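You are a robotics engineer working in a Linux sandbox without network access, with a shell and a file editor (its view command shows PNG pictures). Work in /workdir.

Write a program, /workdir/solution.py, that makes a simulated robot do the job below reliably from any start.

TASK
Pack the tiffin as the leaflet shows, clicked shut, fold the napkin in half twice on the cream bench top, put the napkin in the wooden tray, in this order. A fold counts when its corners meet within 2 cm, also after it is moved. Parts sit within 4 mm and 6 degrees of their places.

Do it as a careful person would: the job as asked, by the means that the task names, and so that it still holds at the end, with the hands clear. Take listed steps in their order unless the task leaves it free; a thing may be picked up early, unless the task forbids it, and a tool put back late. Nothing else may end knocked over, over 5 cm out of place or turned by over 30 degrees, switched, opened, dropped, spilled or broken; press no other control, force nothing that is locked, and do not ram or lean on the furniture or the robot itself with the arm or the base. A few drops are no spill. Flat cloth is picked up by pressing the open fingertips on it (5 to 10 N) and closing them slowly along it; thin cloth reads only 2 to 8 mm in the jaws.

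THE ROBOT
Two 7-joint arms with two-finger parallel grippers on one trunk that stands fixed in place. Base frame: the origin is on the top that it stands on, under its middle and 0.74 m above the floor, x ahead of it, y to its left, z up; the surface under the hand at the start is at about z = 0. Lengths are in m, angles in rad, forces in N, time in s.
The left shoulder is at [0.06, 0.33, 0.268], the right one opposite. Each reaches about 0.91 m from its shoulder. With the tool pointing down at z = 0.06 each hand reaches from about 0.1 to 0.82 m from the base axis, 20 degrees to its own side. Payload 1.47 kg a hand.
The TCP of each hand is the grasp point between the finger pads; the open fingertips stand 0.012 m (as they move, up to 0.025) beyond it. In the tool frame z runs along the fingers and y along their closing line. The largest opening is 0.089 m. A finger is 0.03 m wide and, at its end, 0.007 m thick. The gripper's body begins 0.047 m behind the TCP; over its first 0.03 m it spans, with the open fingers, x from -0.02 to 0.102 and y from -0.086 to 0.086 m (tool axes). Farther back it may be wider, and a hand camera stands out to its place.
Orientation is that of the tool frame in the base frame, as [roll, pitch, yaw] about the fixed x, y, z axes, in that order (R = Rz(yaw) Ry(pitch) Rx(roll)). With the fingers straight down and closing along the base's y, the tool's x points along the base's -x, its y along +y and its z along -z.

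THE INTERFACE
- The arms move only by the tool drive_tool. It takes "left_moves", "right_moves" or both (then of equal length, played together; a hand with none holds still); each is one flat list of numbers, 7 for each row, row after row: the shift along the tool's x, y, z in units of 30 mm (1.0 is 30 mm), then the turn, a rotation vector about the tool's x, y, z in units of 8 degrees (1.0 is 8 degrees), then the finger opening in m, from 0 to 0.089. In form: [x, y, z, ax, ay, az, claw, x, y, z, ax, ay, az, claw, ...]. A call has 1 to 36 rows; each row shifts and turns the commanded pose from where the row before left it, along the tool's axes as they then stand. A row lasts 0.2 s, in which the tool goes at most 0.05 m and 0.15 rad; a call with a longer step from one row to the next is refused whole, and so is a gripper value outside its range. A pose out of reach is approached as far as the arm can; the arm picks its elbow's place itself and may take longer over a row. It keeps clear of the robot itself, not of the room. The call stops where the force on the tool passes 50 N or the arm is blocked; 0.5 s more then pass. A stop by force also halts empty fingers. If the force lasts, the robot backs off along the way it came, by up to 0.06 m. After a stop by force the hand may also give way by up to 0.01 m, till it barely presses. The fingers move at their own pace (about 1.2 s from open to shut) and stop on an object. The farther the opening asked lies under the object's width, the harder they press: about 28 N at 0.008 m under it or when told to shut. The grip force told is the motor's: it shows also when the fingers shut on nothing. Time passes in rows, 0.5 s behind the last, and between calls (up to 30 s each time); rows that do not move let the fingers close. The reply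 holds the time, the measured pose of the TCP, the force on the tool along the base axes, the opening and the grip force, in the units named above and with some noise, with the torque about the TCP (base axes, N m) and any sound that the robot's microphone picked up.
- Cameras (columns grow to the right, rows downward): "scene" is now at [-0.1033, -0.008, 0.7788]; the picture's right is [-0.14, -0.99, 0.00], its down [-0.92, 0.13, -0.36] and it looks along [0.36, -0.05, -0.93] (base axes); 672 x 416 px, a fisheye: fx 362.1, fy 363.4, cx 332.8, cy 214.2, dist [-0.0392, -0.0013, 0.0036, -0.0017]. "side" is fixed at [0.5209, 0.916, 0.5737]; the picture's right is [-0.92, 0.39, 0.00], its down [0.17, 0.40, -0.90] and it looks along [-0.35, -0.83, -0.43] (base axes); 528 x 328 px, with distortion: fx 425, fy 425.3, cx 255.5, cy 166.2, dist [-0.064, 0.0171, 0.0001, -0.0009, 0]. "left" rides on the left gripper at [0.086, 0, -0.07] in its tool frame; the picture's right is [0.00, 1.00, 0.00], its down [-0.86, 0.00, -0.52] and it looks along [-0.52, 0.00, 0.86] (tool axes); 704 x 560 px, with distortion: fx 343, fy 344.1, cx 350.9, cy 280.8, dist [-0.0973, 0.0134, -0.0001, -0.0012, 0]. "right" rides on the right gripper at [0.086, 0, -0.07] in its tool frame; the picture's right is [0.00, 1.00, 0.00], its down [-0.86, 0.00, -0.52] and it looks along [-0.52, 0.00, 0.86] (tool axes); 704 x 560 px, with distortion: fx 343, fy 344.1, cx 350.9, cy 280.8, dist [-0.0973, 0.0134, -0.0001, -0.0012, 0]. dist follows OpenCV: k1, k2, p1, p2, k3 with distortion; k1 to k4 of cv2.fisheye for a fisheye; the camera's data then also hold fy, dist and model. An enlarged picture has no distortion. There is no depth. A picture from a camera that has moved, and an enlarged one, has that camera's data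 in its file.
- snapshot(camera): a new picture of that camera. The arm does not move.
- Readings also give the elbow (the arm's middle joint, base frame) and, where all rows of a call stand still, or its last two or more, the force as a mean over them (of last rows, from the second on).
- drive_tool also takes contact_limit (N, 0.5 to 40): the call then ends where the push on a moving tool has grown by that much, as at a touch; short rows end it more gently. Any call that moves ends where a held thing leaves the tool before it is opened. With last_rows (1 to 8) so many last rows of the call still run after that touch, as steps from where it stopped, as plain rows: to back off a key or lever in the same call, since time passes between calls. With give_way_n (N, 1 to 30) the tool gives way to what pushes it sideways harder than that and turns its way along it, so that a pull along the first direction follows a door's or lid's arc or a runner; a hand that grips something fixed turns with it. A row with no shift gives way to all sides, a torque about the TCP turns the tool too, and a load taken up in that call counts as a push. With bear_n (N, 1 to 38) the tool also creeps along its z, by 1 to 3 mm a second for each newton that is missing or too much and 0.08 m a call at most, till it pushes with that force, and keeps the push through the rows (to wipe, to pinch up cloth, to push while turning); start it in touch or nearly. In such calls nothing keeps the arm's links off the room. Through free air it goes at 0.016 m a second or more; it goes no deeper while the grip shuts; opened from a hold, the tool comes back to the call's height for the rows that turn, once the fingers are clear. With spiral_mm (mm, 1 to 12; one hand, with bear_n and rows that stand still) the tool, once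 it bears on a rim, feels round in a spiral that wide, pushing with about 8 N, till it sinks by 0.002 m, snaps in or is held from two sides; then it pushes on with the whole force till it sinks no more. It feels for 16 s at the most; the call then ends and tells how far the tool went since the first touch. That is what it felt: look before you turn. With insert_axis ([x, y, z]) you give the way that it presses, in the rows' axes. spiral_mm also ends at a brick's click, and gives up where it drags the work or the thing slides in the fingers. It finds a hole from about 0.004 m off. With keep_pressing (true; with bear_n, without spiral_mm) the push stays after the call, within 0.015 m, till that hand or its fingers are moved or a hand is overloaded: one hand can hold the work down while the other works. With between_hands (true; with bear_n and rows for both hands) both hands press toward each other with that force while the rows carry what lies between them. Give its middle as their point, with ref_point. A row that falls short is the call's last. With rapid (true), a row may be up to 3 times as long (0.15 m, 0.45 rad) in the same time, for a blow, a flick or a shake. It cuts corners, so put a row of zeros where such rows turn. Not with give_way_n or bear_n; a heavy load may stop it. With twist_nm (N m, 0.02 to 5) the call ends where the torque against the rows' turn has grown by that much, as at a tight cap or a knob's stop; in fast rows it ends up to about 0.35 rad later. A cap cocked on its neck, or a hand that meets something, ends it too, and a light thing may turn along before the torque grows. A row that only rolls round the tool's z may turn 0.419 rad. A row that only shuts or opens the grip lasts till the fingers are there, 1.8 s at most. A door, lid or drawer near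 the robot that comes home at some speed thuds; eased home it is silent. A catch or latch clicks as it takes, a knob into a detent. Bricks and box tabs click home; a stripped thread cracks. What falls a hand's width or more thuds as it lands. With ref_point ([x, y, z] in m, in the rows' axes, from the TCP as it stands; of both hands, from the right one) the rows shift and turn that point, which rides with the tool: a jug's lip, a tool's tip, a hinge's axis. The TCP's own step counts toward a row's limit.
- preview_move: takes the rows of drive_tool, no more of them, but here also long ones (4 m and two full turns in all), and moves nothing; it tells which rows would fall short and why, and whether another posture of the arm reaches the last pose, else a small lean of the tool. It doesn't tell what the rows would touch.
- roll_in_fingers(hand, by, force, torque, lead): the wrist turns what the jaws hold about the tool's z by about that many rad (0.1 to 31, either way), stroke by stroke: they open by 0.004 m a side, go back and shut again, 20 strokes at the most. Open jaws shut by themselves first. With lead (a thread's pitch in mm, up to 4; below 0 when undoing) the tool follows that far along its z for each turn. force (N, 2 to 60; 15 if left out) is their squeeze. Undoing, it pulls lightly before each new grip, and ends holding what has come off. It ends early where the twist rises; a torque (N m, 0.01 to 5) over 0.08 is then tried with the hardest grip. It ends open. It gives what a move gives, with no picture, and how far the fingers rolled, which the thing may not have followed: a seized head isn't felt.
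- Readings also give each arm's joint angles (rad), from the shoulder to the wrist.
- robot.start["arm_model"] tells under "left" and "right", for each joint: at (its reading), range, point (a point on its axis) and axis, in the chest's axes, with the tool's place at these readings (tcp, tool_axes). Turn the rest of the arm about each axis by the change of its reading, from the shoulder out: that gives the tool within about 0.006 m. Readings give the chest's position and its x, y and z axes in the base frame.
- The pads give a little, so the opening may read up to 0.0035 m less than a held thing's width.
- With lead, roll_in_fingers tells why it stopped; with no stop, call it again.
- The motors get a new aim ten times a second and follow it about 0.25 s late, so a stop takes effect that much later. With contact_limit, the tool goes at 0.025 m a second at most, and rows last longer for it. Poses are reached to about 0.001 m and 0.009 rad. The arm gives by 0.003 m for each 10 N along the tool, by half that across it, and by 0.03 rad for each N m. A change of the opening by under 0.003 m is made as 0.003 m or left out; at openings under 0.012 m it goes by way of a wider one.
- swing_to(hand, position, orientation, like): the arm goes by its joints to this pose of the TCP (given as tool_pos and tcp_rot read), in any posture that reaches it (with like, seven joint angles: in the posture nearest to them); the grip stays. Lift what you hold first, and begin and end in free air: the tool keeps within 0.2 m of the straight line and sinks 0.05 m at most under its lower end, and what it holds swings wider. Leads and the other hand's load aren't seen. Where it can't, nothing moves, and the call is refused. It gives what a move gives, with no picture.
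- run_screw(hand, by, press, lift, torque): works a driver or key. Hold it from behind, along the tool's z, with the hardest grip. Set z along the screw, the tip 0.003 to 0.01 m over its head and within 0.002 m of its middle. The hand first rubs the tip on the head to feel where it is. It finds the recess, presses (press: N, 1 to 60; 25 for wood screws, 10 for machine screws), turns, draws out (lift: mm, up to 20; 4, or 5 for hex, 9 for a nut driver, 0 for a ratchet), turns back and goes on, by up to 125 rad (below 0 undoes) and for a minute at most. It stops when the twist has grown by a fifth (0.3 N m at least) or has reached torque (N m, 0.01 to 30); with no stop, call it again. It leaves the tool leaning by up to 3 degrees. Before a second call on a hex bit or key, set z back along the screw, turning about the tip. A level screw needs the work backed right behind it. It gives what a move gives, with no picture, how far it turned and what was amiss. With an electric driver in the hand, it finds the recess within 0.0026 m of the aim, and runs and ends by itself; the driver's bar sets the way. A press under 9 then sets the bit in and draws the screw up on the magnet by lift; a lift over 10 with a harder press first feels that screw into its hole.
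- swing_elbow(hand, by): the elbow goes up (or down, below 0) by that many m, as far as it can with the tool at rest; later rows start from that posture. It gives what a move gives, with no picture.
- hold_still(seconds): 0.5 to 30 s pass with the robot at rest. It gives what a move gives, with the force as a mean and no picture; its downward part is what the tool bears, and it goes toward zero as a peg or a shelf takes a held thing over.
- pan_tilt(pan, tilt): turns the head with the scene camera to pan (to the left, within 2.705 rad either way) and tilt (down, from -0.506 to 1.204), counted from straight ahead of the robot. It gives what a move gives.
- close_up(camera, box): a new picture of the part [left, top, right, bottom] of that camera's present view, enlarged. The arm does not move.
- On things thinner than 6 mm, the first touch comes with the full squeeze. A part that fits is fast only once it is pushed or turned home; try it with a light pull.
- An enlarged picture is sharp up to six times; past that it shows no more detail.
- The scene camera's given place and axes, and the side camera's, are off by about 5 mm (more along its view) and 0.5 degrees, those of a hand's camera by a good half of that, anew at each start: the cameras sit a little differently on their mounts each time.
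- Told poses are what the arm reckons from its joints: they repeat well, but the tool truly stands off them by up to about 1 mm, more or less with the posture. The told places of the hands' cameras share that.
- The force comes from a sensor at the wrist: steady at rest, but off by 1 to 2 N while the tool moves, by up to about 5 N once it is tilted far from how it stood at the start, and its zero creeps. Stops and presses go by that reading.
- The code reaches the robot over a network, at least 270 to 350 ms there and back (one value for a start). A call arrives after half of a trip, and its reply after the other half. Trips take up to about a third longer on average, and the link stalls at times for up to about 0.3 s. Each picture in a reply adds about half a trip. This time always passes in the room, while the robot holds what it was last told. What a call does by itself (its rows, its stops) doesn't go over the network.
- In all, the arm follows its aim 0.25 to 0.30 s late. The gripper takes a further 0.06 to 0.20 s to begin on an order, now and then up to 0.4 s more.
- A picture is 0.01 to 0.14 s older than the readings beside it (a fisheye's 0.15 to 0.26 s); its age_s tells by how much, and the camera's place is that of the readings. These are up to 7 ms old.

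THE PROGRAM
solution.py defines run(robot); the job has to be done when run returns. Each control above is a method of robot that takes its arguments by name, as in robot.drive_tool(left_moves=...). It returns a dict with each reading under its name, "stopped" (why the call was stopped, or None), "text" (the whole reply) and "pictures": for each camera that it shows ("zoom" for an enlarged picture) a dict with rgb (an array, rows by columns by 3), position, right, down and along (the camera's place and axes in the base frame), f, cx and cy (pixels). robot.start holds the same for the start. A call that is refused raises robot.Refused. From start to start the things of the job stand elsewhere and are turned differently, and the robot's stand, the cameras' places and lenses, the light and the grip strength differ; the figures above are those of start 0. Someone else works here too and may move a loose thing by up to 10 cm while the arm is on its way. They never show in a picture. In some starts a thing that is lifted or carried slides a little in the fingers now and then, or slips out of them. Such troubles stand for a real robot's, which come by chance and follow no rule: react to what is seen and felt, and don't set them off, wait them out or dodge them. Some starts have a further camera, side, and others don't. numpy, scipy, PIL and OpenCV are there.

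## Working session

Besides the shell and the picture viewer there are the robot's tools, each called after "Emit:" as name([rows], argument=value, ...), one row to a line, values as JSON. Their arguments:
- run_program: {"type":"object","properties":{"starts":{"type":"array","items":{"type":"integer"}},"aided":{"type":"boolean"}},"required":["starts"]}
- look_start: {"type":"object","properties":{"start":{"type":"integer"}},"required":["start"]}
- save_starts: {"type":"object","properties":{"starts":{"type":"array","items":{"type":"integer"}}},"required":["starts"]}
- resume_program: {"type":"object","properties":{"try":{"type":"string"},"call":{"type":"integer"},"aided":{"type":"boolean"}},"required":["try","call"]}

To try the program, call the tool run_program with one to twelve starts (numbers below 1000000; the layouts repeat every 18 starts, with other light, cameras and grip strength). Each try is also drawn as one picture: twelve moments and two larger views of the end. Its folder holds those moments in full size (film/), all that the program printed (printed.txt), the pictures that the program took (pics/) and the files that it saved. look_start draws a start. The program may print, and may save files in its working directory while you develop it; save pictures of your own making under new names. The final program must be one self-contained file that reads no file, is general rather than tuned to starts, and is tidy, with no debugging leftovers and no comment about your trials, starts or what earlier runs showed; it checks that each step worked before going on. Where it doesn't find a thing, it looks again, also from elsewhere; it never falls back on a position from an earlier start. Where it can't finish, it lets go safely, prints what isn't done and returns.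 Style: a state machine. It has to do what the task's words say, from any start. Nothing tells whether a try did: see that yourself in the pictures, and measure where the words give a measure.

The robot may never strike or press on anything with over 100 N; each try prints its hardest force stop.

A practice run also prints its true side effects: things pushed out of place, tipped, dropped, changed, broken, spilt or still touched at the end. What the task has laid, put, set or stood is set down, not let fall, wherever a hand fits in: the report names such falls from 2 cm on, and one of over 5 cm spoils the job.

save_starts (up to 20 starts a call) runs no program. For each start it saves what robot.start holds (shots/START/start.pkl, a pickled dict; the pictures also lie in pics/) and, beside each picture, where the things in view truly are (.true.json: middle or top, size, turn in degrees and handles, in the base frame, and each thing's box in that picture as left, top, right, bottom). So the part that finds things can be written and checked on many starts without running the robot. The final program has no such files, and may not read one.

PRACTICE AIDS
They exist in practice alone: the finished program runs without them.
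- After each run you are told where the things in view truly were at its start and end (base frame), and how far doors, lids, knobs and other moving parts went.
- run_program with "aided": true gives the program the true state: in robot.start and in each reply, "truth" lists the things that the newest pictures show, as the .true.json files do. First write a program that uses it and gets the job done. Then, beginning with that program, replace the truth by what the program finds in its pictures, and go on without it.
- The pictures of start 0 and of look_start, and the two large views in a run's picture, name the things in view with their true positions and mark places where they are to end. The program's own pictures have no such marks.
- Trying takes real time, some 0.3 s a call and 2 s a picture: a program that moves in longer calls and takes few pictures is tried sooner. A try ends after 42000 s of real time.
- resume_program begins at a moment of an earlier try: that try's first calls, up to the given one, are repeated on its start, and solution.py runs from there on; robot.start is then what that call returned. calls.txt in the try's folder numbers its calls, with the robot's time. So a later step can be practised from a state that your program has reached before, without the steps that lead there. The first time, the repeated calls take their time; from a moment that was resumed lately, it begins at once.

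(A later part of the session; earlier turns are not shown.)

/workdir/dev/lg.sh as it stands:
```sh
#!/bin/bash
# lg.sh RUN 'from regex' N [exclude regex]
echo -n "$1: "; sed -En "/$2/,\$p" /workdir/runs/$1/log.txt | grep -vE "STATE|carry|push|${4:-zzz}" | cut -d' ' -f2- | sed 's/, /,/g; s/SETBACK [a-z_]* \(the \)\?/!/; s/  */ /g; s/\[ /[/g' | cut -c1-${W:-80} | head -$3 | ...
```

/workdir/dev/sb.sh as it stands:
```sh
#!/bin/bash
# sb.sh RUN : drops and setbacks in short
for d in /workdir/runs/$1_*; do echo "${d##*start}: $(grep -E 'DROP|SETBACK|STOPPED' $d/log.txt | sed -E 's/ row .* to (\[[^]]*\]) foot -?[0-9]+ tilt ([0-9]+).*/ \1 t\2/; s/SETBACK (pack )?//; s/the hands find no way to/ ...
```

Emit:
run_program(starts=[180,181,182,183,184,185,187,189,190,192,194,197], aided=true)

```text
start 180: the program ran to its end; ended at 1452 s after 698 calls; force stops 0; side effects: none; picture: runs/137_start180/film.png
truly, at the start (base frame, m): tiffin carrier middle [0.337, -0.1, 0.077], turned -47.0 degrees; yellow tin middle [0.459, 0.267, 0.029], turned -85.0 degrees; green tin middle [0.467, 0.115, 0.029], turned -90.0 degrees; red tin middle [0.35, 0.235, 0.029], turned -90.0 degrees; pickle pot middle [0.26, 0.272, 0.022], turned -90.0 degrees; steel cover middle [0.35, 0.115, 0.022], turned -90.0 degrees; tiffin spoon middle [0.209, 0.27, 0.066], turned -90.0 degrees; salt pot middle [0.26, 0.208, 0.027], turned -90.0 degrees; pickle lid middle [0.26, 0.145, 0.016], turned 90.0 degrees; carrying handle middle [0.113, 0.155, 0.007], turned -118.0 degrees; salt lid middle [0.26, 0.077, 0.016], turned 90.0 degrees; napkin middle [0.356, -0.279, 0.014], its own corners [[0.338, -0.331, 0.001], [0.257, -0.278, 0.03], [0.316, -0.133, 0.001], [0.498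, -0.3, 0.0]], 40% lying open; cream bench top top [0.332, -0.175, 0.0], turned 90.0 degrees; napkin tray top [0.311, -0.555, 0.005], turned -101.0 degrees; yellow chopping board middle [0.352, 0.175, 0.023], turned -90.0 degrees; leaflet middle [0.589, -0.278, 0.133], turned -95.0 degrees
truly, at the end (base frame, m): tiffin carrier middle [0.409, 0.237, 0.086], turned 180.0 degrees; yellow tin middle [0.419, 0.216, 0.034], turned 141.0 degrees; green tin middle [0.419, 0.216, 0.07], turned 117.0 degrees; red tin middle [0.418, 0.217, 0.106], turned 139.0 degrees; pickle pot middle [0.429, 0.213, 0.102], turned 125.0 degrees; steel cover middle [0.418, 0.218, 0.135], turned 139.0 degrees; tiffin spoon middle [0.263, 0.322, 0.006], turned 14.0 degrees; salt pot middle [0.42, 0.292, 0.031], turned 121.0 degrees; pickle lid middle [0.429, 0.213, 0.112], turned -58.0 degrees; carrying handle middle [0.419, 0.215, 0.173], turned 0.0 degrees; salt lid middle [0.42, 0.292, 0.046], turned -46.0 degrees; napkin middle [0.356, -0.279, 0.014], its own corners [[0.338, -0.331, 0.001], [0.257, -0.278, 0.03], [0.316, -0.133, 0.001], [0.498, -0.3, 0.0]], 40% lying open; cream bench top top [0.332, -0.175, 0.0], turned 90.0 degrees; napkin tray top [0.311, -0.555, 0.005], turned -101.0 degrees
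Not done: packing the tiffin, folding the napkin, putting the napkin in the tray

start 181: the program ran to its end; ended at 1194 s after 600 calls; force stops 0; side effects: none; picture: runs/137_start181/film.png
truly, at the start (base frame, m): tiffin carrier middle [0.271, 0.029, 0.077], turned -91.0 degrees; yellow tin middle [0.462, 0.327, 0.029], turned -92.0 degrees; green tin middle [0.457, 0.207, 0.029], turned -92.0 degrees; red tin middle [0.345, 0.332, 0.029], turned -92.0 degrees; pickle pot middle [0.256, 0.372, 0.022], turned -92.0 degrees; steel cover middle [0.336, 0.185, 0.022], turned 90.0 degrees; tiffin spoon middle [0.205, 0.372, 0.066], turned -92.0 degrees; salt pot middle [0.254, 0.308, 0.027], turned -92.0 degrees; pickle lid middle [0.251, 0.246, 0.016], turned 88.0 degrees; carrying handle middle [0.156, 0.197, 0.014], turned 128.0 degrees; salt lid middle [0.249, 0.178, 0.016], turned 88.0 degrees; napkin middle [0.356, -0.179, 0.014], its own corners [[0.338, -0.231, 0.001], [0.256, -0.178, 0.03], [0.315, -0.033, 0.001], [0.506, -0.215, 0.003]], 41% lying open; cream bench top top [0.332, -0.075, 0.0], turned 90.0 degrees; napkin tray top [0.317, -0.454, 0.005], turned -84.0 degrees; leaflet middle [0.603, -0.175, 0.133], turned -87.0 degrees; yellow chopping board middle [0.344, 0.272, 0.023], turned -92.0 degrees
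truly, at the end (base frame, m): tiffin carrier middle [0.411, 0.33, 0.086], turned 177.0 degrees; yellow tin middle [0.42, 0.306, 0.034], turned 175.0 degrees; green tin middle [0.42, 0.307, 0.07], turned 175.0 degrees; red tin middle [0.421, 0.306, 0.106], turned 174.0 degrees; pickle pot middle [0.419, 0.305, 0.102], turned -162.0 degrees; steel cover middle [0.422, 0.305, 0.135], turned -6.0 degrees; tiffin spoon middle [0.351, 0.311, 0.066], turned -93.0 degrees; salt pot middle [0.423, 0.386, 0.031], turned 100.0 degrees; pickle lid middle [0.419, 0.305, 0.112], turned -25.0 degrees; carrying handle middle [0.42, 0.307, 0.173], turned -3.0 degrees; salt lid middle [0.423, 0.386, 0.046], turned -20.0 degrees; napkin middle [0.356, -0.179, 0.014], its own corners [[0.338, -0.231, 0.001], [0.256, -0.178, 0.03], [0.315, -0.033, 0.001], [0.506, -0.215, 0.003]], 41% lying open; cream bench top top [0.332, -0.075, 0.0], turned 90.0 degrees; napkin tray top [0.317, -0.454, 0.005], turned -84.0 degrees
Not done: folding the napkin, putting the napkin in the tray

start 182: the program ran to its end; ended at 1810 s after 859 calls; force stops 0; side effects: none; picture: runs/137_start182/film.png
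truly, at the start (base frame, m): tiffin carrier middle [0.328, 0.181, 0.077], turned -31.0 degrees; yellow tin middle [0.467, 0.535, 0.029], turned -90.0 degrees; green tin middle [0.467, 0.415, 0.029], turned -90.0 degrees; red tin middle [0.35, 0.535, 0.029], turned -90.0 degrees; pickle pot middle [0.26, 0.572, 0.022], turned -90.0 degrees; steel cover middle [0.35, 0.415, 0.022], turned -90.0 degrees; tiffin spoon middle [0.209, 0.57, 0.066], turned -90.0 degrees; salt pot middle [0.26, 0.508, 0.027], turned -90.0 degrees; pickle lid middle [0.26, 0.445, 0.016], turned 90.0 degrees; carrying handle middle [0.17, 0.498, 0.015], turned 160.0 degrees; salt lid middle [0.26, 0.377, 0.016], turned 90.0 degrees; napkin middle [0.355, 0.018, 0.015], its own corners [[0.338, -0.032, 0.001], [0.257, 0.022, 0.03], [0.318, 0.166, 0.009], [0.483, -0.007, 0.001]], 41% lying open; cream bench top top [0.332, 0.125, 0.0], turned 90.0 degrees; napkin tray top [0.319, -0.227, 0.005], turned -88.0 degrees; leaflet middle [0.598, 0.008, 0.133], turned -87.0 degrees; red tape gun middle [0.241, 0.939, 0.029], turned 10.0 degrees
truly, at the end (base frame, m): tiffin carrier middle [0.411, 0.535, 0.086], turned -179.0 degrees; yellow tin middle [0.42, 0.515, 0.034], turned 120.0 degrees; green tin middle [0.42, 0.514, 0.07], turned 120.0 degrees; red tin middle [0.42, 0.513, 0.106], turned 117.0 degrees; pickle pot middle [0.414, 0.511, 0.103], turned 119.0 degrees; steel cover middle [0.419, 0.513, 0.135], turned 150.0 degrees; tiffin spoon middle [0.353, 0.511, 0.066], turned -89.0 degrees; salt pot middle [0.421, 0.592, 0.031], turned 119.0 degrees; pickle lid middle [0.414, 0.511, 0.112], turned -31.0 degrees; carrying handle middle [0.422, 0.514, 0.173], turned 1.0 degrees;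 salt lid middle [0.421, 0.592, 0.046], turned -119.0 degrees; napkin middle [0.357, 0.018, 0.014], its own corners [[0.338, -0.032, 0.001], [0.257, 0.022, 0.03], [0.337, 0.171, 0.001], [0.483, -0.007, 0.001]], 41% lying open; cream bench top top [0.332, 0.125, 0.0], turned 90.0 degrees; napkin tray top [0.319, -0.227, 0.005], turned -88.0 degrees
Not done: folding the napkin, putting the napkin in the tray

start 183: the program ran to its end; ended at 1460 s after 600 calls; force stops 0; side effects: none; picture: runs/137_start183/film.png
truly, at the start (base frame, m): tiffin carrier middle [0.334, 0.198, 0.077], turned -71.0 degrees; yellow tin middle [0.467, 0.535, 0.029], turned -90.0 degrees; green tin middle [0.467, 0.415, 0.029], turned -90.0 degrees; red tin middle [0.35, 0.535, 0.029], turned -90.0 degrees; pickle pot middle [0.26, 0.572, 0.022], turned -90.0 degrees; steel cover middle [0.35, 0.415, 0.022], turned -90.0 degrees; tiffin spoon middle [0.209, 0.57, 0.066], turned -90.0 degrees; salt pot middle [0.26, 0.508, 0.027], turned -90.0 degrees; pickle lid middle [0.26, 0.445, 0.016], turned 90.0 degrees; carrying handle middle [0.138, 0.514, 0.007], turned -94.0 degrees; salt lid middle [0.26, 0.377, 0.016], turned 90.0 degrees; napkin middle [0.355, 0.02, 0.015], its own corners [[0.338, -0.031, 0.001], [0.256, 0.022, 0.03], [0.313, 0.161, 0.019], [0.499, -0.002, 0.0]], 39% lying open; cream bench top top [0.332, 0.125, 0.0], turned 90.0 degrees; napkin tray top [0.329, -0.225, 0.005], turned -90.0 degrees; leaflet middle [0.591, 0.012, 0.133], turned -92.0 degrees; wooden tray middle [0.329, -0.225, 0.011], turned -90.0 degrees
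truly, at the end (base frame, m): tiffin carrier middle [0.298, 0.261, 0.077], turned -78.0 degrees; yellow tin middle [0.317, 0.275, 0.025], turned -92.0 degrees; green tin middle [0.318, 0.275, 0.061], turned -107.0 degrees; red tin middle [0.319, 0.276, 0.097], turned -104.0 degrees; pickle pot middle [0.317, 0.277, 0.094], turned -82.0 degrees; steel cover middle [0.35, 0.415, 0.022], turned -90.0 degrees; tiffin spoon middle [0.209, 0.57, 0.066], turned -90.0 degrees; salt pot middle [0.241, 0.262, 0.022], turned -110.0 degrees; pickle lid middle [0.233, 0.439, 0.016], turned 99.0 degrees; carrying handle middle [0.138, 0.514, 0.007], turned -94.0 degrees; salt lid middle [0.263, 0.282, 0.032], turned -80.0 degrees; napkin middle [0.355, 0.021, 0.014], its own corners [[0.338, -0.031, 0.001], [0.256, 0.022, 0.03], [0.311, 0.164, 0.001], [0.499, -0.002, 0.0]], 40% lying open; cream bench top top [0.332, 0.125, 0.0], turned 90.0 degrees; napkin tray top [0.329, -0.225, 0.005], turned -90.0 degrees
Not done: packing the tiffin, folding the napkin, putting the napkin in the tray

start 184: the program ran to its end; ended at 1024 s after 526 calls; force stops 0; side effects: none; picture: runs/137_start184/film.png
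truly, at the start (base frame, m): tiffin carrier middle [0.328, 0.012, 0.077], turned 55.0 degrees; yellow tin middle [0.467, 0.335, 0.029], turned -90.0 degrees; green tin middle [0.467, 0.215, 0.029], turned -90.0 degrees; red tin middle [0.35, 0.335, 0.029], turned -90.0 degrees; pickle pot middle [0.26, 0.372, 0.022], turned -90.0 degrees; steel cover middle [0.35, 0.215, 0.022], turned -90.0 degrees; tiffin spoon middle [0.209, 0.37, 0.066], turned -90.0 degrees; salt pot middle [0.26, 0.308, 0.027], turned -90.0 degrees; pickle lid middle [0.26, 0.245, 0.016], turned 90.0 degrees; carrying handle middle [0.113, 0.197, 0.007], turned -28.0 degrees; salt lid middle [0.26, 0.177, 0.016], turned 90.0 degrees; napkin middle [0.356, -0.179, 0.015], its own corners [[0.338, -0.231, 0.001], [0.256, -0.178, 0.03], [0.315, -0.034, 0.006], [0.496, -0.2, 0.0]], 40% lying open; cream bench top top [0.332, -0.075, 0.0], turned 90.0 degrees; napkin tray top [0.312, -0.454, 0.005], turned -92.0 degrees; red tape gun middle [0.241, 0.739, 0.029], turned 10.0 degrees; address label middle [0.437, 0.855, 0.075], turned -90.0 degrees
truly, at the end (base frame, m): tiffin carrier middle [0.333, 0.029, 0.077], turned 60.0 degrees; yellow tin middle [0.308, 0.032, 0.025], turned -89.0 degrees; green tin middle [0.308, 0.031, 0.061], turned -94.0 degrees; red tin middle [0.31, 0.03, 0.097], turned -90.0 degrees; pickle pot middle [0.308, 0.029, 0.094], turned -91.0 degrees; steel cover middle [0.31, 0.029, 0.126], turned -90.0 degrees; tiffin spoon middle [0.209, 0.37, 0.066], turned -90.0 degrees; salt pot middle [0.377, -0.008, 0.022], turned -80.0 degrees; pickle lid middle [0.308, 0.029, 0.103], turned 90.0 degrees; carrying handle middle [0.255, 0.201, 0.016], turned 13.0 degrees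; salt lid middle [0.377, -0.008, 0.037], turned 131.0 degrees; napkin middle [0.355, -0.179, 0.014], its own corners [[0.338, -0.231, 0.001], [0.256, -0.178, 0.03], [0.313, -0.035, 0.001], [0.496, -0.2, 0.0]], 40% lying open; cream bench top top [0.332, -0.075, 0.0], turned 90.0 degrees; napkin tray top [0.312, -0.454, 0.005], turned -92.0 degrees
Not done: packing the tiffin, folding the napkin, putting the napkin in the tray

start 185: the program ran to its end; ended at 1723 s after 811 calls; force stops 0; side effects: none; picture: runs/137_start185/film.png
truly, at the start (base frame, m): tiffin carrier middle [0.271, 0.188, 0.077], turned -104.0 degrees; yellow tin middle [0.459, 0.515, 0.029], turned -94.0 degrees; green tin middle [0.451, 0.395, 0.029], turned -94.0 degrees; red tin middle [0.343, 0.523, 0.029], turned -94.0 degrees; pickle pot middle [0.256, 0.566, 0.022], turned -94.0 degrees; steel cover middle [0.334, 0.403, 0.022], turned -94.0 degrees; tiffin spoon middle [0.205, 0.568, 0.066], turned -94.0 degrees; salt pot middle [0.251, 0.502, 0.027], turned -94.0 degrees; pickle lid middle [0.247, 0.439, 0.016], turned 86.0 degrees; carrying handle middle [0.153, 0.507, 0.014], turned 143.0 degrees; salt lid middle [0.242, 0.372, 0.016], turned 86.0 degrees; napkin middle [0.356, 0.02, 0.014], its own corners [[0.338, -0.031, 0.001], [0.256, 0.022, 0.03], [0.314, 0.165, 0.01], [0.506, -0.016, 0.003]], 42% lying open; cream bench top top [0.332, 0.125, 0.0], turned 90.0 degrees; napkin tray top [0.326, -0.224, 0.005], turned -88.0 degrees; leaflet middle [0.615, 0.078, 0.133], turned -91.0 degrees; wooden tray middle [0.326, -0.224, 0.011], turned -88.0 degrees
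truly, at the end (base frame, m): tiffin carrier middle [0.401, 0.522, 0.086], turned 177.0 degrees; yellow tin middle [0.411, 0.5, 0.034], turned 166.0 degrees; green tin middle [0.411, 0.501, 0.07], turned -144.0 degrees; red tin middle [0.411, 0.502, 0.106], turned -144.0 degrees; pickle pot middle [0.409, 0.492, 0.102], turned -133.0 degrees; steel cover middle [0.41, 0.503, 0.135], turned -166.0 degrees; tiffin spoon middle [0.341, 0.504, 0.066], turned -93.0 degrees; salt pot middle [0.416, 0.577, 0.031], turned -104.0 degrees; pickle lid middle [0.409, 0.492, 0.112], turned 24.0 degrees; carrying handle middle [0.41, 0.499, 0.173], turned -4.0 degrees; salt lid middle [0.416, 0.577, 0.046], turned -15.0 degrees; napkin middle [0.356, 0.021, 0.014], its own corners [[0.338, -0.031, 0.001], [0.256, 0.022, 0.03], [0.314, 0.166, 0.001], [0.506, -0.016, 0.003]], 42% lying open; cream bench top top [0.332, 0.125, 0.0], turned 90.0 degrees; napkin tray top [0.326, -0.224, 0.005], turned -88.0 degrees
Not done: folding the napkin, putting the napkin in the tray

start 187: the program ran to its end; ended at 1576 s after 736 calls; force stops 0; side effects: none; picture: runs/137_start187/film.png
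truly, at the start (base frame, m): tiffin carrier middle [0.37, 0.217, 0.077], turned 174.0 degrees; yellow tin middle [0.467, 0.535, 0.029], turned -90.0 degrees; green tin middle [0.466, 0.392, 0.029], turned 170.0 degrees; red tin middle [0.35, 0.535, 0.029], turned -90.0 degrees; pickle pot middle [0.26, 0.572, 0.022], turned -90.0 degrees; steel cover middle [0.35, 0.415, 0.022], turned -90.0 degrees; tiffin spoon middle [0.209, 0.57, 0.066], turned -90.0 degrees; salt pot middle [0.26, 0.508, 0.027], turned -90.0 degrees; pickle lid middle [0.26, 0.445, 0.016], turned 90.0 degrees; carrying handle middle [0.105, 0.463, 0.007], turned -61.0 degrees; salt lid middle [0.236, 0.345, 0.014], turned 68.0 degrees; napkin middle [0.356, 0.02, 0.014], its own corners [[0.338, -0.031, 0.001], [0.256, 0.022, 0.03], [0.316, 0.167, 0.002], [0.502, -0.007, 0.0]], 41% lying open; cream bench top top [0.332, 0.125, 0.0], turned 90.0 degrees; napkin tray top [0.332, -0.26, 0.005], turned -90.0 degrees; leaflet middle [0.598, 0.063, 0.133], turned -93.0 degrees; wooden tray middle [0.332, -0.26, 0.011], turned -90.0 degrees
truly, at the end (base frame, m): tiffin carrier middle [0.408, 0.536, 0.086], turned -180.0 degrees; yellow tin middle [0.42, 0.513, 0.034], turned -76.0 degrees; green tin middle [0.42, 0.512, 0.07], turned 175.0 degrees; red tin middle [0.419, 0.511, 0.106], turned -76.0 degrees; pickle pot middle [0.42, 0.512, 0.102], turned -75.0 degrees; steel cover middle [0.418, 0.51, 0.135], turned -76.0 degrees; tiffin spoon middle [0.35, 0.513, 0.066], turned -90.0 degrees; salt pot middle [0.419, 0.592, 0.031], turned -98.0 degrees; pickle lid middle [0.42, 0.512, 0.112], turned 111.0 degrees; carrying handle middle [0.419, 0.514, 0.173], turned 180.0 degrees; salt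 lid middle [0.419, 0.592, 0.046], turned -94.0 degrees; napkin middle [0.356, 0.021, 0.014], its own corners [[0.338, -0.031, 0.001], [0.256, 0.022, 0.03], [0.313, 0.165, 0.001], [0.502, -0.007, 0.0]], 41% lying open; cream bench top top [0.332, 0.125, 0.0], turned 90.0 degrees; napkin tray top [0.332, -0.26, 0.005], turned -90.0 degrees
Not done: folding the napkin, putting the napkin in the tray

start 189: the program ran to its end; ended at 1936 s after 862 calls; force stops 0; side effects: none; picture: runs/137_start189/film.png
truly, at the start (base frame, m): tiffin carrier middle [0.364, 0.214, 0.077], turned -26.0 degrees; yellow tin middle [0.469, 0.535, 0.029], turned -92.0 degrees; green tin middle [0.465, 0.415, 0.029], turned -92.0 degrees; red tin middle [0.341, 0.537, 0.029], turned 170.0 degrees; pickle pot middle [0.263, 0.578, 0.022], turned -92.0 degrees; steel cover middle [0.347, 0.408, 0.022], turned -96.0 degrees; tiffin spoon middle [0.212, 0.578, 0.066], turned -92.0 degrees; salt pot middle [0.261, 0.514, 0.027], turned -92.0 degrees; pickle lid middle [0.249, 0.455, 0.016], turned -157.0 degrees; carrying handle middle [0.094, 0.494, 0.007], turned -125.0 degrees; salt lid middle [0.257, 0.383, 0.016], turned 88.0 degrees; napkin middle [0.355, 0.021, 0.014], its own corners [[0.338, -0.031, 0.001], [0.256, 0.022, 0.03], [0.311, 0.161, 0.015], [0.498, 0.001, 0.0]], 40% lying open; cream bench top top [0.332, 0.125, 0.0], turned 90.0 degrees; napkin tray top [0.308, -0.254, 0.005], turned -102.0 degrees; leaflet middle [0.586, 0.006, 0.133], turned -89.0 degrees; red tape gun middle [0.241, 0.939, 0.029], turned 10.0 degrees
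truly, at the end (base frame, m): tiffin carrier middle [0.364, 0.527, 0.086], turned -167.0 degrees; yellow tin middle [0.379, 0.507, 0.034], turned 148.0 degrees; green tin middle [0.377, 0.507, 0.07], turned 149.0 degrees; red tin middle [0.377, 0.507, 0.106], turned 48.0 degrees; pickle pot middle [0.358, 0.503, 0.103], turned 145.0 degrees; steel cover middle [0.377, 0.506, 0.135], turned 136.0 degrees; tiffin spoon middle [0.296, 0.054, 0.008], turned -124.0 degrees; salt pot middle [0.363, 0.584, 0.031], turned 149.0 degrees; pickle lid middle [0.358, 0.503, 0.112], turned 83.0 degrees; carrying handle middle [0.479, 0.428, 0.016], turned 89.0 degrees; salt lid middle [0.363, 0.584, 0.046], turned -106.0 degrees; napkin middle [0.352, 0.017, 0.012], its own corners [[0.339, -0.031, 0.001], [0.263, 0.019, 0.045], [0.311, 0.162, 0.001], [0.498, 0.001, 0.0]], 39% lying open; cream bench top top [0.332, 0.125, 0.0], turned 90.0 degrees; napkin tray top [0.308, -0.254, 0.005], turned -102.0 degrees
Not done: packing the tiffin, folding the napkin, putting the napkin in the tray

start 190: the program ran to its end; ended at 1748 s after 837 calls; force stops 0; side effects: none; picture: runs/137_start190/film.png
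truly, at the start (base frame, m): tiffin carrier middle [0.357, 0.014, 0.077], turned -10.0 degrees; yellow tin middle [0.46, 0.382, 0.029], turned 92.0 degrees; green tin middle [0.449, 0.24, 0.029], turned 91.0 degrees; red tin middle [0.348, 0.334, 0.029], turned -89.0 degrees; pickle pot middle [0.258, 0.37, 0.022], turned -89.0 degrees; steel cover middle [0.349, 0.214, 0.022], turned -89.0 degrees; tiffin spoon middle [0.207, 0.368, 0.066], turned -89.0 degrees; salt pot middle [0.258, 0.306, 0.027], turned -89.0 degrees; pickle lid middle [0.259, 0.243, 0.016], turned 91.0 degrees; carrying handle middle [0.129, 0.197, 0.007], turned 31.0 degrees; salt lid middle [0.217, 0.157, 0.016], turned -63.0 degrees; napkin middle [0.356, -0.18, 0.014], its own corners [[0.338, -0.231, 0.001], [0.256, -0.178, 0.03], [0.312, -0.037, 0.012], [0.507, -0.213, 0.0]], 41% lying open; cream bench top top [0.332, -0.075, 0.0], turned 90.0 degrees; napkin tray top [0.308, -0.428, 0.005], turned -84.0 degrees; yellow chopping board middle [0.351, 0.274, 0.023], turned -89.0 degrees; leaflet middle [0.599, -0.186, 0.133], turned -89.0 degrees
truly, at the end (base frame, m): tiffin carrier middle [0.407, 0.335, 0.086], turned -179.0 degrees; yellow tin middle [0.418, 0.314, 0.034], turned -76.0 degrees; green tin middle [0.418, 0.314, 0.07], turned -59.0 degrees; red tin middle [0.418, 0.315, 0.106], turned 122.0 degrees; pickle pot middle [0.419, 0.315, 0.103], turned 139.0 degrees; steel cover middle [0.418, 0.315, 0.135], turned 121.0 degrees; tiffin spoon middle [0.349, 0.313, 0.066], turned -89.0 degrees; salt pot middle [0.417, 0.391, 0.031], turned 45.0 degrees; pickle lid middle [0.419, 0.315, 0.112], turned -73.0 degrees; carrying handle middle [0.418, 0.314, 0.173], turned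 -179.0 degrees; salt lid middle [0.417, 0.391, 0.046], turned -174.0 degrees; napkin middle [0.356, -0.179, 0.014], its own corners [[0.338, -0.231, 0.001], [0.256, -0.178, 0.03], [0.31, -0.036, 0.001], [0.507, -0.213, 0.0]], 41% lying open; cream bench top top [0.332, -0.075, 0.0], turned 90.0 degrees; napkin tray top [0.308, -0.428, 0.005], turned -84.0 degrees
Not done: folding the napkin, putting the napkin in the tray

start 192: the program ran to its end; ended at 1792 s after 840 calls; force stops 0; side effects: none; picture: runs/137_start192/film.png
truly, at the start (base frame, m): tiffin carrier middle [0.382, 0.0, 0.077], turned 0.0 degrees; yellow tin middle [0.467, 0.335, 0.029], turned -90.0 degrees; green tin middle [0.467, 0.215, 0.029], turned -90.0 degrees; red tin middle [0.35, 0.335, 0.029], turned -90.0 degrees; pickle pot middle [0.266, 0.383, 0.022], turned 99.0 degrees; steel cover middle [0.35, 0.215, 0.022], turned -90.0 degrees; tiffin spoon middle [0.209, 0.37, 0.066], turned -90.0 degrees; salt pot middle [0.24, 0.308, 0.027], turned -13.0 degrees; pickle lid middle [0.26, 0.245, 0.016], turned 90.0 degrees; carrying handle middle [0.142, 0.204, 0.011], turned -7.0 degrees; salt lid middle [0.26, 0.177, 0.016], turned 90.0 degrees; napkin middle [0.356, -0.18, 0.014], its own corners [[0.338, -0.231, 0.001], [0.256, -0.178, 0.03], [0.315, -0.035, 0.001], [0.507, -0.215, 0.002]], 41% lying open; cream bench top top [0.332, -0.075, 0.0], turned 90.0 degrees; napkin tray top [0.326, -0.448, 0.005], turned -89.0 degrees; leaflet middle [0.593, -0.118, 0.133], turned -84.0 degrees; yellow chopping board middle [0.352, 0.275, 0.023], turned -90.0 degrees
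truly, at the end (base frame, m): tiffin carrier middle [0.375, 0.299, 0.086], turned -12.0 degrees; yellow tin middle [0.371, 0.323, 0.034], turned -145.0 degrees; green tin middle [0.37, 0.323, 0.07], turned -138.0 degrees; red tin middle [0.369, 0.322, 0.106], turned -149.0 degrees; pickle pot middle [0.364, 0.327, 0.103], turned 72.0 degrees; steel cover middle [0.368, 0.321, 0.135], turned -146.0 degrees; tiffin spoon middle [0.279, 0.329, 0.017], turned 56.0 degrees; salt pot middle [0.354, 0.246, 0.031], turned -86.0 degrees; pickle lid middle [0.364, 0.327, 0.112], turned 45.0 degrees; carrying handle middle [0.369, 0.323, 0.173], turned -11.0 degrees; salt lid middle [0.354, 0.246, 0.046], turned 13.0 degrees; napkin middle [0.36, -0.179, 0.014], its own corners [[0.338, -0.231, 0.001], [0.256, -0.178, 0.029], [0.336, -0.026, 0.001], [0.509, -0.218, 0.003]], 42% lying open; cream bench top top [0.332, -0.075, 0.0], turned 90.0 degrees; napkin tray top [0.326, -0.448, 0.005], turned -89.0 degrees
Not done: packing the tiffin, folding the napkin, putting the napkin in the tray

start 194: the program ran to its end; ended at 1520 s after 766 calls; force stops 0; side effects: none; picture: runs/137_start194/film.png
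truly, at the start (base frame, m): tiffin carrier middle [0.315, 0.199, 0.077], turned -96.0 degrees; yellow tin middle [0.464, 0.562, 0.029], turned 66.0 degrees; green tin middle [0.46, 0.387, 0.029], turned 166.0 degrees; red tin middle [0.35, 0.535, 0.029], turned -90.0 degrees; pickle pot middle [0.26, 0.572, 0.022], turned -90.0 degrees; steel cover middle [0.35, 0.415, 0.022], turned -90.0 degrees; tiffin spoon middle [0.209, 0.57, 0.066], turned -90.0 degrees; salt pot middle [0.26, 0.508, 0.027], turned -90.0 degrees; pickle lid middle [0.26, 0.445, 0.016], turned 90.0 degrees; carrying handle middle [0.108, 0.533, 0.007], turned -109.0 degrees; salt lid middle [0.216, 0.36, 0.016], turned 80.0 degrees; napkin middle [0.356, 0.02, 0.015], its own corners [[0.337, -0.03, 0.001], [0.256, 0.022, 0.029], [0.32, 0.128, 0.048], [0.499, 0.001, 0.0]], 39% lying open; cream bench top top [0.332, 0.125, 0.0], turned 90.0 degrees; napkin tray top [0.308, -0.24, 0.005], turned -87.0 degrees; leaflet middle [0.591, 0.025, 0.133], turned -87.0 degrees; red tape gun middle [0.241, 0.939, 0.029], turned 10.0 degrees
truly, at the end (base frame, m): tiffin carrier middle [0.413, 0.536, 0.086], turned 180.0 degrees; yellow tin middle [0.424, 0.515, 0.034], turned 7.0 degrees; green tin middle [0.424, 0.515, 0.07], turned 108.0 degrees; red tin middle [0.425, 0.514, 0.106], turned -156.0 degrees; pickle pot middle [0.425, 0.514, 0.102], turned 13.0 degrees; steel cover middle [0.424, 0.515, 0.135], turned -150.0 degrees; tiffin spoon middle [0.354, 0.513, 0.066], turned -90.0 degrees; salt pot middle [0.424, 0.591, 0.031], turned -135.0 degrees; pickle lid middle [0.425, 0.514, 0.112], turned 30.0 degrees; carrying handle middle [0.424, 0.514, 0.173], turned 0.0 degrees; salt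 lid middle [0.424, 0.591, 0.046], turned 7.0 degrees; napkin middle [0.356, 0.021, 0.014], its own corners [[0.337, -0.03, 0.001], [0.256, 0.022, 0.029], [0.308, 0.162, 0.001], [0.499, -0.002, 0.0]], 41% lying open; cream bench top top [0.332, 0.125, 0.0], turned 90.0 degrees; napkin tray top [0.308, -0.24, 0.005], turned -87.0 degrees
Not done: folding the napkin, putting the napkin in the tray

start 197: the program ran to its end; ended at 1025 s after 476 calls; force stops 0; side effects: none; picture: runs/137_start197/film.png
truly, at the start (base frame, m): tiffin carrier middle [0.309, 0.25, 0.077], turned -102.0 degrees; yellow tin middle [0.417, 0.585, 0.029], turned -90.0 degrees; green tin middle [0.417, 0.465, 0.029], turned -90.0 degrees; red tin middle [0.307, 0.613, 0.029], turned 103.0 degrees; pickle pot middle [0.21, 0.622, 0.022], turned -90.0 degrees; steel cover middle [0.307, 0.505, 0.022], turned -91.0 degrees; tiffin spoon middle [0.159, 0.62, 0.066], turned -90.0 degrees; salt pot middle [0.206, 0.509, 0.027], turned -4.0 degrees; pickle lid middle [0.295, 0.403, 0.016], turned 152.0 degrees; carrying handle middle [0.098, 0.454, 0.012], turned -44.0 degrees; salt lid middle [0.21, 0.427, 0.016], turned 90.0 degrees; napkin middle [0.306, 0.069, 0.015], its own corners [[0.288, 0.019, 0.001], [0.207, 0.072, 0.03], [0.262, 0.203, 0.031], [0.458, 0.036, 0.003]], 39% lying open; cream bench top top [0.282, 0.175, 0.0], turned 90.0 degrees; napkin tray top [0.264, -0.183, 0.005], turned -85.0 degrees; leaflet middle [0.555, 0.062, 0.133], turned -92.0 degrees; red tape gun middle [0.191, 0.989, 0.029], turned 10.0 degrees
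truly, at the end (base frame, m): tiffin carrier middle [0.326, 0.284, 0.077], turned -114.0 degrees; yellow tin middle [0.351, 0.285, 0.025], turned -83.0 degrees; green tin middle [0.351, 0.285, 0.061], turned -82.0 degrees; red tin middle [0.35, 0.285, 0.097], turned 121.0 degrees; pickle pot middle [0.35, 0.283, 0.094], turned -82.0 degrees; steel cover middle [0.307, 0.505, 0.022], turned -91.0 degrees; tiffin spoon middle [0.159, 0.62, 0.066], turned -90.0 degrees; salt pot middle [0.28, 0.318, 0.022], turned 108.0 degrees; pickle lid middle [0.291, 0.365, 0.021], turned -163.0 degrees; carrying handle middle [0.098, 0.453, 0.012], turned -44.0 degrees; salt lid middle [0.28, 0.318, 0.037], turned 51.0 degrees; napkin middle [0.306, 0.07, 0.014], its own corners [[0.288, 0.019, 0.001], [0.207, 0.072, 0.03], [0.262, 0.214, 0.001], [0.458, 0.036, 0.003]], 41% lying open; cream bench top top [0.282, 0.175, 0.0], turned 90.0 degrees; napkin tray top [0.264, -0.183, 0.005], turned -85.0 degrees
Not done: packing the tiffin, folding the napkin, putting the napkin in the tray
```

```bash
cd /workdir; dev/sb.sh 137
```

```text
180: DROP yellow tin [466,226,29] t0|SLIP|DROP pickle pot [204,107,21] t0|DROP pickle lid [262,38,12] t17|DROP handle [122,146,7] t99|DROP carrier [333,-25,81] t3|DROP spoon [261,323,6] t91|6x spoon moved|
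181: DROP red tin [341,301,29] t0|DROP pickle pot [296,268,25] t14|DROP pickle lid [231,186,16] t0|DROP handle [157,219,15] t95|DROP carrier [299,93,82] t4|DROP spoon [333,256,14] t90|2x fingers did not get spoon|
182: DROP red tin [349,530,29] t0|DROP salt pot [287,491,27] t0|salt pot unseated|DROP salt lid [285,325,7] t180|noway move salt lid|salt lid moved|noway move salt lid|2x met salt lid|DROP cover [369,389,22] t0|DROP carrier [382,301,82] t5|DROP spoon [297,459,11] t85|fingers did not get spoon|spoon moved|
183: DROP red tin [401,500,29] t0|DROP pickle pot [294,454,22] t0|salt lid unseated|salt lid unseen|5x noway move salt lid|
184: DROP green tin [459,147,29] t15|DROP salt pot [441,104,18] t180|salt lid moved|DROP salt lid [235,138,12] t17|DROP handle [255,201,16] t99|6x met handle|
185: DROP yellow tin [471,477,44] t28|SLIP|red tin met something on its way down|SLIP|DROP salt pot [276,498,27] t0|DROP pickle lid [246,439,16] t0|DROP handle [174,480,17] t94|DROP carrier [340,303,91] t5|park fingers did not get carrier|DROP spoon [175,491,7] t92|2x SLIP|spoon moved|SLIP|spoon moved|
187: DROP green tin [445,361,29] t0|DROP salt pot [355,478,27] t0|DROP pickle lid [265,434,16] t0|DROP cover [352,398,22] t0|DROP carrier [376,241,80] t3|DROP spoon [313,467,14] t90|4x fingers did not get spoon|SLIP|
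189: DROP green tin [463,356,30] t9|DROP salt pot [287,500,27] t0|salt pot unseated|pickle pot moved|DROP pickle lid [256,439,16] t0|DROP cover [351,335,21] t4|DROP carrier [343,262,81] t3|DROP spoon [263,578,14] t90|spoon does not go into its slot|spoon moved|fingers did not get spoon|spoon moved|2x spoon unseen|
190: DROP yellow tin [464,373,29] t0|DROP pickle pot [228,281,27] t90|2x noway move pickle pot|2x pickle pot moved|DROP salt lid [187,115,7] t0|salt lid unseated|cover moved|DROP cover [395,156,22] t0|DROP carrier [312,33,80] t3|spoon moved|arm cannot bring spoon there|DROP spoon [272,269,11] t85|
192: uncover napkin stays on carrier|yellow tin met something on its way down|DROP red tin [445,287,29] t0|DROP pickle pot [298,365,22] t0|DROP salt lid [248,105,7] t0|DROP handle [145,200,12] t107|DROP carrier [414,90,81] t5|DROP spoon [295,286,11] t85|fingers did not get spoon|3x spoon moved|spoon unseated|SLIP|
194: DROP red tin [463,424,29] t0|salt pot unseated|DROP pickle pot [312,523,27] t90|3x arm cannot bring salt lid there|DROP salt lid [224,354,16] t0|salt lid unseated|2x met handle|DROP handle [125,551,7] t99|DROP carrier [337,248,77] t1|DROP spoon [237,498,14] t90|spoon moved|
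197: DROP red tin [425,544,29] t0|DROP pickle pot [224,591,22] t0|fingers did not get pickle pot|pickle pot moved|DROP pickle lid [291,365,21] t105|6x noway move pickle lid|
```

```bash
cd /workdir; W=75 dev/lg.sh 137_start180 'DROP spoon' 10; W=75 dev/lg.sh 137_start189 'DROP spoon' 75 'upright|swept'; W=75 dev/lg.sh 137_start192 'DROP spoon' 70 'upright|swept'; W=75 dev/lg.sh 137_start187 'DROP spoon' 30 plan
```

```text
137_start180: DROP spoon row 0/5 from 61 to [261,323,6] foot 0 tilt 91 hand [266,221,123]|!it slipped out of the fingers|find spoon [-1,0,-3] 0.61 92|find spoon [2,0,7] 0.83 93|plan right 100 [0.9 0.9 0.6 1.2 -0.5 1.2 -0.3]|confirm spoon [0,1,7] (0.91,1.0)|confirm spoon [0,1,5] (0.9,1.0)|grip 0.0119 [-0.1 0. -2.1] [0.2 -0.8 3.8]|held [-0.3 -0.4 -0.3] [1.4 0.3 -0. ] 0.92|pass 21 [-105. 60. 120.]|
137_start189: DROP spoon row 0/5 from 62 to [263,578,14] foot 9 tilt 90 hand [268,555,125|!it slipped out of the fingers|find spoon [0,-1,0] 0.77 92|find spoon [0,0,0] 0.76 92|plan left 64 [-0.9 -0.2 0. 2.6 -0. 0.7 0.2]|confirm spoon [0,-1,1] (0.8,1.0)|confirm spoon [0,-1,1] (0.79,1.0)|grip 0.012 [0.2 0.1 -2.7] [0.8 0.6 0.4]|skim 32 [-40] [0.3] 8 [1,1,1,1,1,1,1,1,1,1,1,4,6,7,7,7,7,6,1,1,1,1,1,1,1,1,|held [-0.4 -0.4 0. ] [-0.2 0.3 0.6] 0.57|down [1,0,0]|plan right -57 [1. 0.6 0. 1.5 0. 1. 2. ]|confirm spoon [1,-2,2] (0.76,1.0)|confirm spoon [1,-2,1] (0.78,1.0)|grip 0.012 [0.1 0.9 -1.6] [-0.7 -0.5 3.8]|held [-0.8 3.4 0. ] [0. 0.4 1.3] 0.53|pass 24 [-90. 60. 60.]|plan left -164 [0. 0. -0.2 2.7 -1.9 -1.2 -0.6]|confirm spoon [0,2,1] (0.78,1.0)|confirm spoon [0,1,1] (0.7,1.0)|grip 0.0024 [-0.2 0.1 0.1] [1. -1.7 0.5]|swing_to was refused: it found no way there; nothing moved [542,579,239] [-|check ([0,1],-0.0) 0.63|check ([0,0],-0.0) 0.65 [-0.4 0.2 0. ]|touch [-1.9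 -2.9 34.1] [1.3 -1.8 1. ] 74 3.4|in [1.6 0.6 32.9] [1. -1.9 1.1]|touch [-2.4 -2.3 34.1] [1.4 -2. 1.2] 74 3.2|in [2.8 0.1 33.7] [-0.6 -2. 1.8]|touch [-0.4 -5.5 33.2] [1.3 -1.9 1.2] 73 3.6|in [2.4 0.2 33.2] [-0.7 -1. 2. ]|touch [-5.3 -3.9 34. ] [0.9 -1.9 1.1] 74 3.2|in [4.6 2. 34. ] [0.9 -1. 1.2]|!spoon does not go into its slot|plan right -10 [0.5 0.2 -0. 1.9 0.6 1.4 0.5]|confirm spoon None (0.17,1.0)|!spoon is no longer where it was|carrier 0.5|carrier 0.59|check ([1,0],-0.2) 0.68|seat spoon None (0.25,0.0) None true [112,429,-1] 98|find spoon [-2,0,1] 0.61 96|find spoon [0,1,0] 0.69 99|plan right -23 [1. 0.1 -0. 2.3 -0.2 0.8 1.6]|confirm spoon [1,0,1] (0.63,1.0)|confirm spoon [0,0,0] (0.71,1.0)|grip 0.0017 [0. -0.5 -3.8] [0.4 0.9 0. ]|!fingers did not get the spoon|plan right 157 [1. 0.1 -0. 2.3 -0.2 0.8 -1.6]|confirm spoon None (0.25,1.0)|!spoon is no longer where it was|carrier 0.5|carrier 0.6|check ([1,0],-0.2) 0.67|seat spoon None (0.2,1.0) None true [109,424,-5] 93|find spoon [19,-12,1] 0.55 84|find spoon [81,-38,24] 0.25 104|find spoon [33,505,24] 0.13 109|find spoon [283,455,14] 0.36 88|find spoon [-221,270,28] 0.42 86|find spoon [-223,262,25] 0.48 85|find spoon [-210,287,20] 0.38 107|find spoon [79,853,-5] 0.49 98|find spoon [62,887,37] 0.36 85|find spoon None (0.05,0.0)|find spoon None (0.21,0.84)|find spoon None (0.14,1.0)|find spoon None (0.22,1.0)|find spoon None (0.11,1.0)|find spoon None (0.06,1.0)|!spoon is not to be seen|carrier 0.61|carrier 0.62|check ([1,0],-0.2) 0.68|seat spoon None (0.24,0.0) None true [109,424,-5] 93|find spoon [280,456,13] 0.4 91|
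137_start192: DROP spoon row 3/5 from 56 to [295,286,11] foot 2 tilt 85 hand [307,326,122|!it slipped out of the fingers|find spoon [1,0,8] 0.85 87|find spoon [0,0,0] 0.84 86|plan left 59 [-0.4 -0.8 0.6 2.9 0.5 1. 0.8]|confirm spoon [0,0,0] (0.87,1.0)|confirm spoon [0,0,0] (0.85,1.0)|grip 0.0 [-0.2 -0.6 -2.5] [-0.3 1.7 3.6]|!fingers did not get the spoon|plan left -120 [0.1 -0.7 -0. 2.9 0.1 0.9 -2. ]|confirm spoon [0,0,-1] (0.89,1.0)|confirm spoon [1,1,-2] (0.9,1.0)|grip 0.0116 [0.3 -0.6 -3.8] [0.1 0.2 0.3]|skim 23 [-40] [0.55] 8 [0,0,0,0,0,0,0,0,0,0,0,0,0,0,0,0,0,0,0,0,0,0,0,0,0]|held [1.2 -0.1 1.1] [-1.7 0. -0.7] 0.88|down [1,-1,0]|plan right -11 [1. 0.2 -0. 2.2 -0.1 0.7 1.3]|confirm spoon [1,0,-6] (0.73,1.0)|confirm spoon [-2,1,-6] (0.79,1.0)|grip 0.012 [0. 0.1 -1.9] [0.8 -0.5 1.1]|held [1.5 0.3 1.1] [-0.5 -1.6 -0.1] 0.83|pass 21 [-45. 45. -60.]|plan left 23 [1.1 -0.7 0.1 2.7 2.7 -0.4 -1.4]|confirm spoon [-6,0,-2] (0.48,1.0)|confirm spoon None (0.39,1.0)|!spoon is no longer where it was|plan right 167 [1. 0.2 0. 2.1 0. 0.8 -2. ]|confirm spoon [6,0,-6] (0.66,1.0)|confirm spoon [9,-1,-6] (0.66,1.0)|grip 0.012 [-0.3 -0.1 -1.5] [0.8 -0.5 0.8]|held [3.8 -0.7 0. ] [-0.4 -0.5 0.2] 0.2|pass 23 [-45. 45. -60.]|plan left 23 [1.1 -0.7 0.1 2.7 2.7 -0.4 -1.4]|confirm spoon None (0.33,1.0)|!spoon is no longer where it was|find spoon [-2,0,7] 0.64 86|find spoon [-2,-2,8] 0.79 86|plan right -167 [1. 0.1 -0. 2.3 -0.1 0.7 -2.3]|confirm spoon [-3,0,8] (0.68,1.0)|confirm spoon [-3,0,8] (0.64,1.0)|grip 0.012 [0.2 0.2 -2.2] [0.7 -0.4 0.7]|held [2.5 1.6 0.1] [0.3 -1.7 -0.5] 0.4|pass 23 [-105. 60. 120.]|plan left 149 [0.3 -0.4 -0.2 2.7 1. 1.3 1.9]|confirm spoon None (0.49,0.0)|!spoon is no longer where it was|find spoon [-1,0,-8] 0.61 87|find spoon [-1,0,2] 0.72 90|plan right -4 [1.2 -0.2 -0.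 2.6 0. 0.7 1.3]|confirm spoon [1,1,2] (0.72,1.0)|confirm spoon [1,1,1] (0.74,1.0)|grip 0.012 [0. -0.3 -3.6] [0.9 -0.3 0.7]|held [0.5 0.8 -0.2] [-0.5 1.6 -0.1] 0.66|pass 23 [-135. 60. 75.]|plan left 142 [0.2 0.1 -0. 2.2 0.8 1.6 2.5]|confirm spoon [-1,-2,1] (0.59,1.0)|confirm spoon [0,-1,1] (0.69,1.0)|grip 0.0024 [-0.2 0. 0.1] [-1.5 0.6 0.1]|swing_to was refused: it found no way there; nothing moved [307,327,359] [-|check ([-1,-1],179.3) 0.45|check ([2,2],179.3) 0.12 [3. 3.4 0. ]|touch [-1.8 -2.3 26.6] [-1.7 -0.1 0.9] 74 3.8|in [1.8 -0.1 -2.7] [-2.3 -0.3 1.3]|check ([2,0],-179.3) 0.42|seat spoon None (0.32,1.0) None true [-167,5,1] 90|!spoon does not sit in its place|carrier 0.74|carrier 0.76|check ([0,-3],1.6) 0.63|seat spoon None (0.25,1.0) None true [-167,5,1] 90|
137_start187: DROP spoon row 3/5 from 57 to [313,467,14] foot 9 tilt 90 hand [307,529,121|!it slipped out of the fingers|find spoon [-2,-1,-1] 0.73 93|find spoon [-1,0,0] 0.85 92|confirm spoon [-1,0,0] (0.9,1.0)|confirm spoon [0,0,1] (0.88,1.0)|grip 0.0 [0.4 0.2 0.3] [1.4 1.2 4.3]|!fingers did not get the spoon|confirm spoon [0,1,1] (0.83,1.0)|confirm spoon [0,1,2] (0.85,1.0)|grip 0.0 [0.1 -0.4 -1. ] [-0.1 0.9 3.5]|!fingers did not get the spoon|confirm spoon [-1,0,1] (0.9,1.0)|confirm spoon [-1,0,1] (0.85,1.0)|grip 0.0 [-0.1 0.3 -0. ] [0.2 0.3 4.5]|!fingers did not get the spoon|confirm spoon [-1,1,1] (0.84,1.0)|confirm spoon [-1,1,2] (0.81,1.0)|grip 0.0 [-0.6 0.1 -1.1] [-1.7 1.1 3.9]|!fingers did not get the spoon|confirm spoon [0,-1,1] (0.87,1.0)|confirm spoon [-1,0,-1] (0.87,1.0)|grip 0.012 [-0.1 0.1 -0.9] [-0.3 1.1 1.2]|skim 31 [0] [0.55] 12 [7,7,1,1,1,1,1,1,1,1,1,1,1,1,1,1,1,1,1,1,1,1,1,1,1,1,|held [0.8 0.4 1. ] [-0.3 -0.1 0.2] 0.86|down [0,0,0]|confirm spoon [-1,1,3] (0.73,1.0)|confirm spoon [0,1,2] (0.79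,1.0)|grip 0.012 [0.5 0.8 -3.5] [-0.5 0. 2.9]|held [0.7 0.6 -0. ] [-0.9 0.6 0.4] 0.91|
```

```bash
cd /workdir; W=85 dev/lg.sh 137_start183 'PACKED pickle pot' 20; W=85 dev/lg.sh 137_start184 'DROP handle' 14;  W=85 dev/lg.sh 137_start194 'PACKED cover' 6; W=85 dev/lg.sh 137_start194 'PACKED pickle pot' 6;  W=85 dev/lg.sh 137_start197 'DROP pickle lid' 12; grep -B7 'does not sit' runs/137_start{182,189,190,194}/log.txt | grep -E 'confirm|touch|borne|seat' | cut -d' ' -f2- | sed 's/  */ /g; s/, /,/g' | cut -c1-90 | tr '\n' '|'
```

```text
137_start183: PACKED pickle pot|plan left 135 [0.5 -0.8 -0.6 2.9 -0.5 1.1 2.7]|confirm salt lid [0,0,-1] (0.74,1.0)|confirm salt lid [0,0,-1] (0.77,1.0)|grip 0.0413 [0.2 0.3 0.7] [-0.1 -0.9 -0.2]|skim 18 [0] [0.3] 4 [0,0,0,0,0,3,5,7,8,8,8,8,7,9,9,10,14,16,16]|check ([0,0],0.6) 0.64|held [0.8 0.5 0.2] [-0. 0.2 0. ] 0.82|held [-3.7 -2.5 0.7] [-0.5 0.9 -0. ] 0.4|confirm salt pot None (0.09,0.0) None|hover [-0.5 0.1 13.8]|touch [-0.3 0.1 6. ] [-0.3 -0.1 0.9] |borne {} [0.3 0.1 5.8] [-1. 0. 3.6] |borne {'spiral_mm': 3} [4.7 5.7 4.8] [-1.3 0.2 5. ] |borne {'spiral_mm': 6} [3.7 8. 4.7] [-0.1 -0.1 4.9] |check ([0,1],0.5) 0.5|seat salt lid None (0.18,0.2) None true [-14,21,2] 88|!salt lid does not sit in its place|carrier 0.54|carrier 0.46|
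137_start184: DROP handle row 9/25 from 28 to [255,201,16] foot 4 tilt 99 hand [347,239,52]|!it slipped out of the fingers|refit board [0,0,0] 0.85|find handle [-1,3,-1] (0.8,0.96)|plan left -77 [0.7 -0.5 0. 2.8 -0.1 0.9 -0.5]|confirm handle [-1,4,0] (0.81,1.0)|confirm handle [-1,4,0] (0.73,1.0)|met [0,0,-30] [0.4 0.8 0.3] [0,12,28]|!fingers met something on the way to the handle|plan left -77 [0.7 -0.5 0. 2.8 -0.1 0.9 -0.6]|confirm handle [-1,4,0] (0.75,1.0)|confirm handle [-1,4,0] (0.7,1.0)|met [0,0,-30] [0.4 0.4 0.1] [0,12,28]|!fingers met something on the way to the handle|
137_start194: PACKED cover|plan left 65 [-1.4 -0.2 -0. 2.7 0.1 1.2 -0.3]|confirm handle [2,-1,1] (0.95,1.0)|confirm handle [2,-1,1] (0.88,1.0)|met [0,0,-8] [0. 0.8 0.9] [43,22,6]|!fingers met something on the way to the handle|
137_start194: PACKED pickle pot|plan left 90 [-0.5 -0.3 -0.1 2.7 -3. -0.8 -2.3]|confirm salt lid [-1,0,-1] (0.81,1.0)|confirm salt lid [-1,0,-1] (0.76,1.0)|grip 0.0409 [-0.4 0.3 0.3] [-0.1 0.2 0.4]|!arm cannot bring the salt lid there|
137_start197: DROP pickle lid row 6/21 from 42 to [291,365,21] foot -4 tilt 105 hand [301,390,75]|!it slipped out of the fingers|find pickle lid [-1,-1,-1] 0.8 77|find pickle lid [-1,-1,0] 0.72 78|!hands find no way to move the pickle lid|draw left [35,0,0] 45 16|check ([1,0],0.4) 0.65|grip 0.01|carrier 0.65|carrier 0.66|find pickle lid [-2,-1,-1] 0.68 77|find pickle lid [-1,1,1] 0.72 73|
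touch [-0.3 0. -0.5] [0. 0. 0.4] |seat salt pot None (0.37,0.5) None true [-1,-1,18] 0|touch [ 0.7 0.3 -0.1] [ 0.5 -0.5 0.5] |seat salt pot None (0.41,0.5) None true [0,0,18] 0|seat salt lid None (0.34,0.93) None true [0,1,6] 0|touch [-0.2 0.1 -0.7] [ 0.3 0.2 -0.1] |seat salt pot None (0.34,0.5) None true [0,1,18] 0|touch [ 0.2 -0.2 0.8] [0. 0.3 1.3] |seat salt lid None (0.4,0.93) None true [0,1,6] 0|
```

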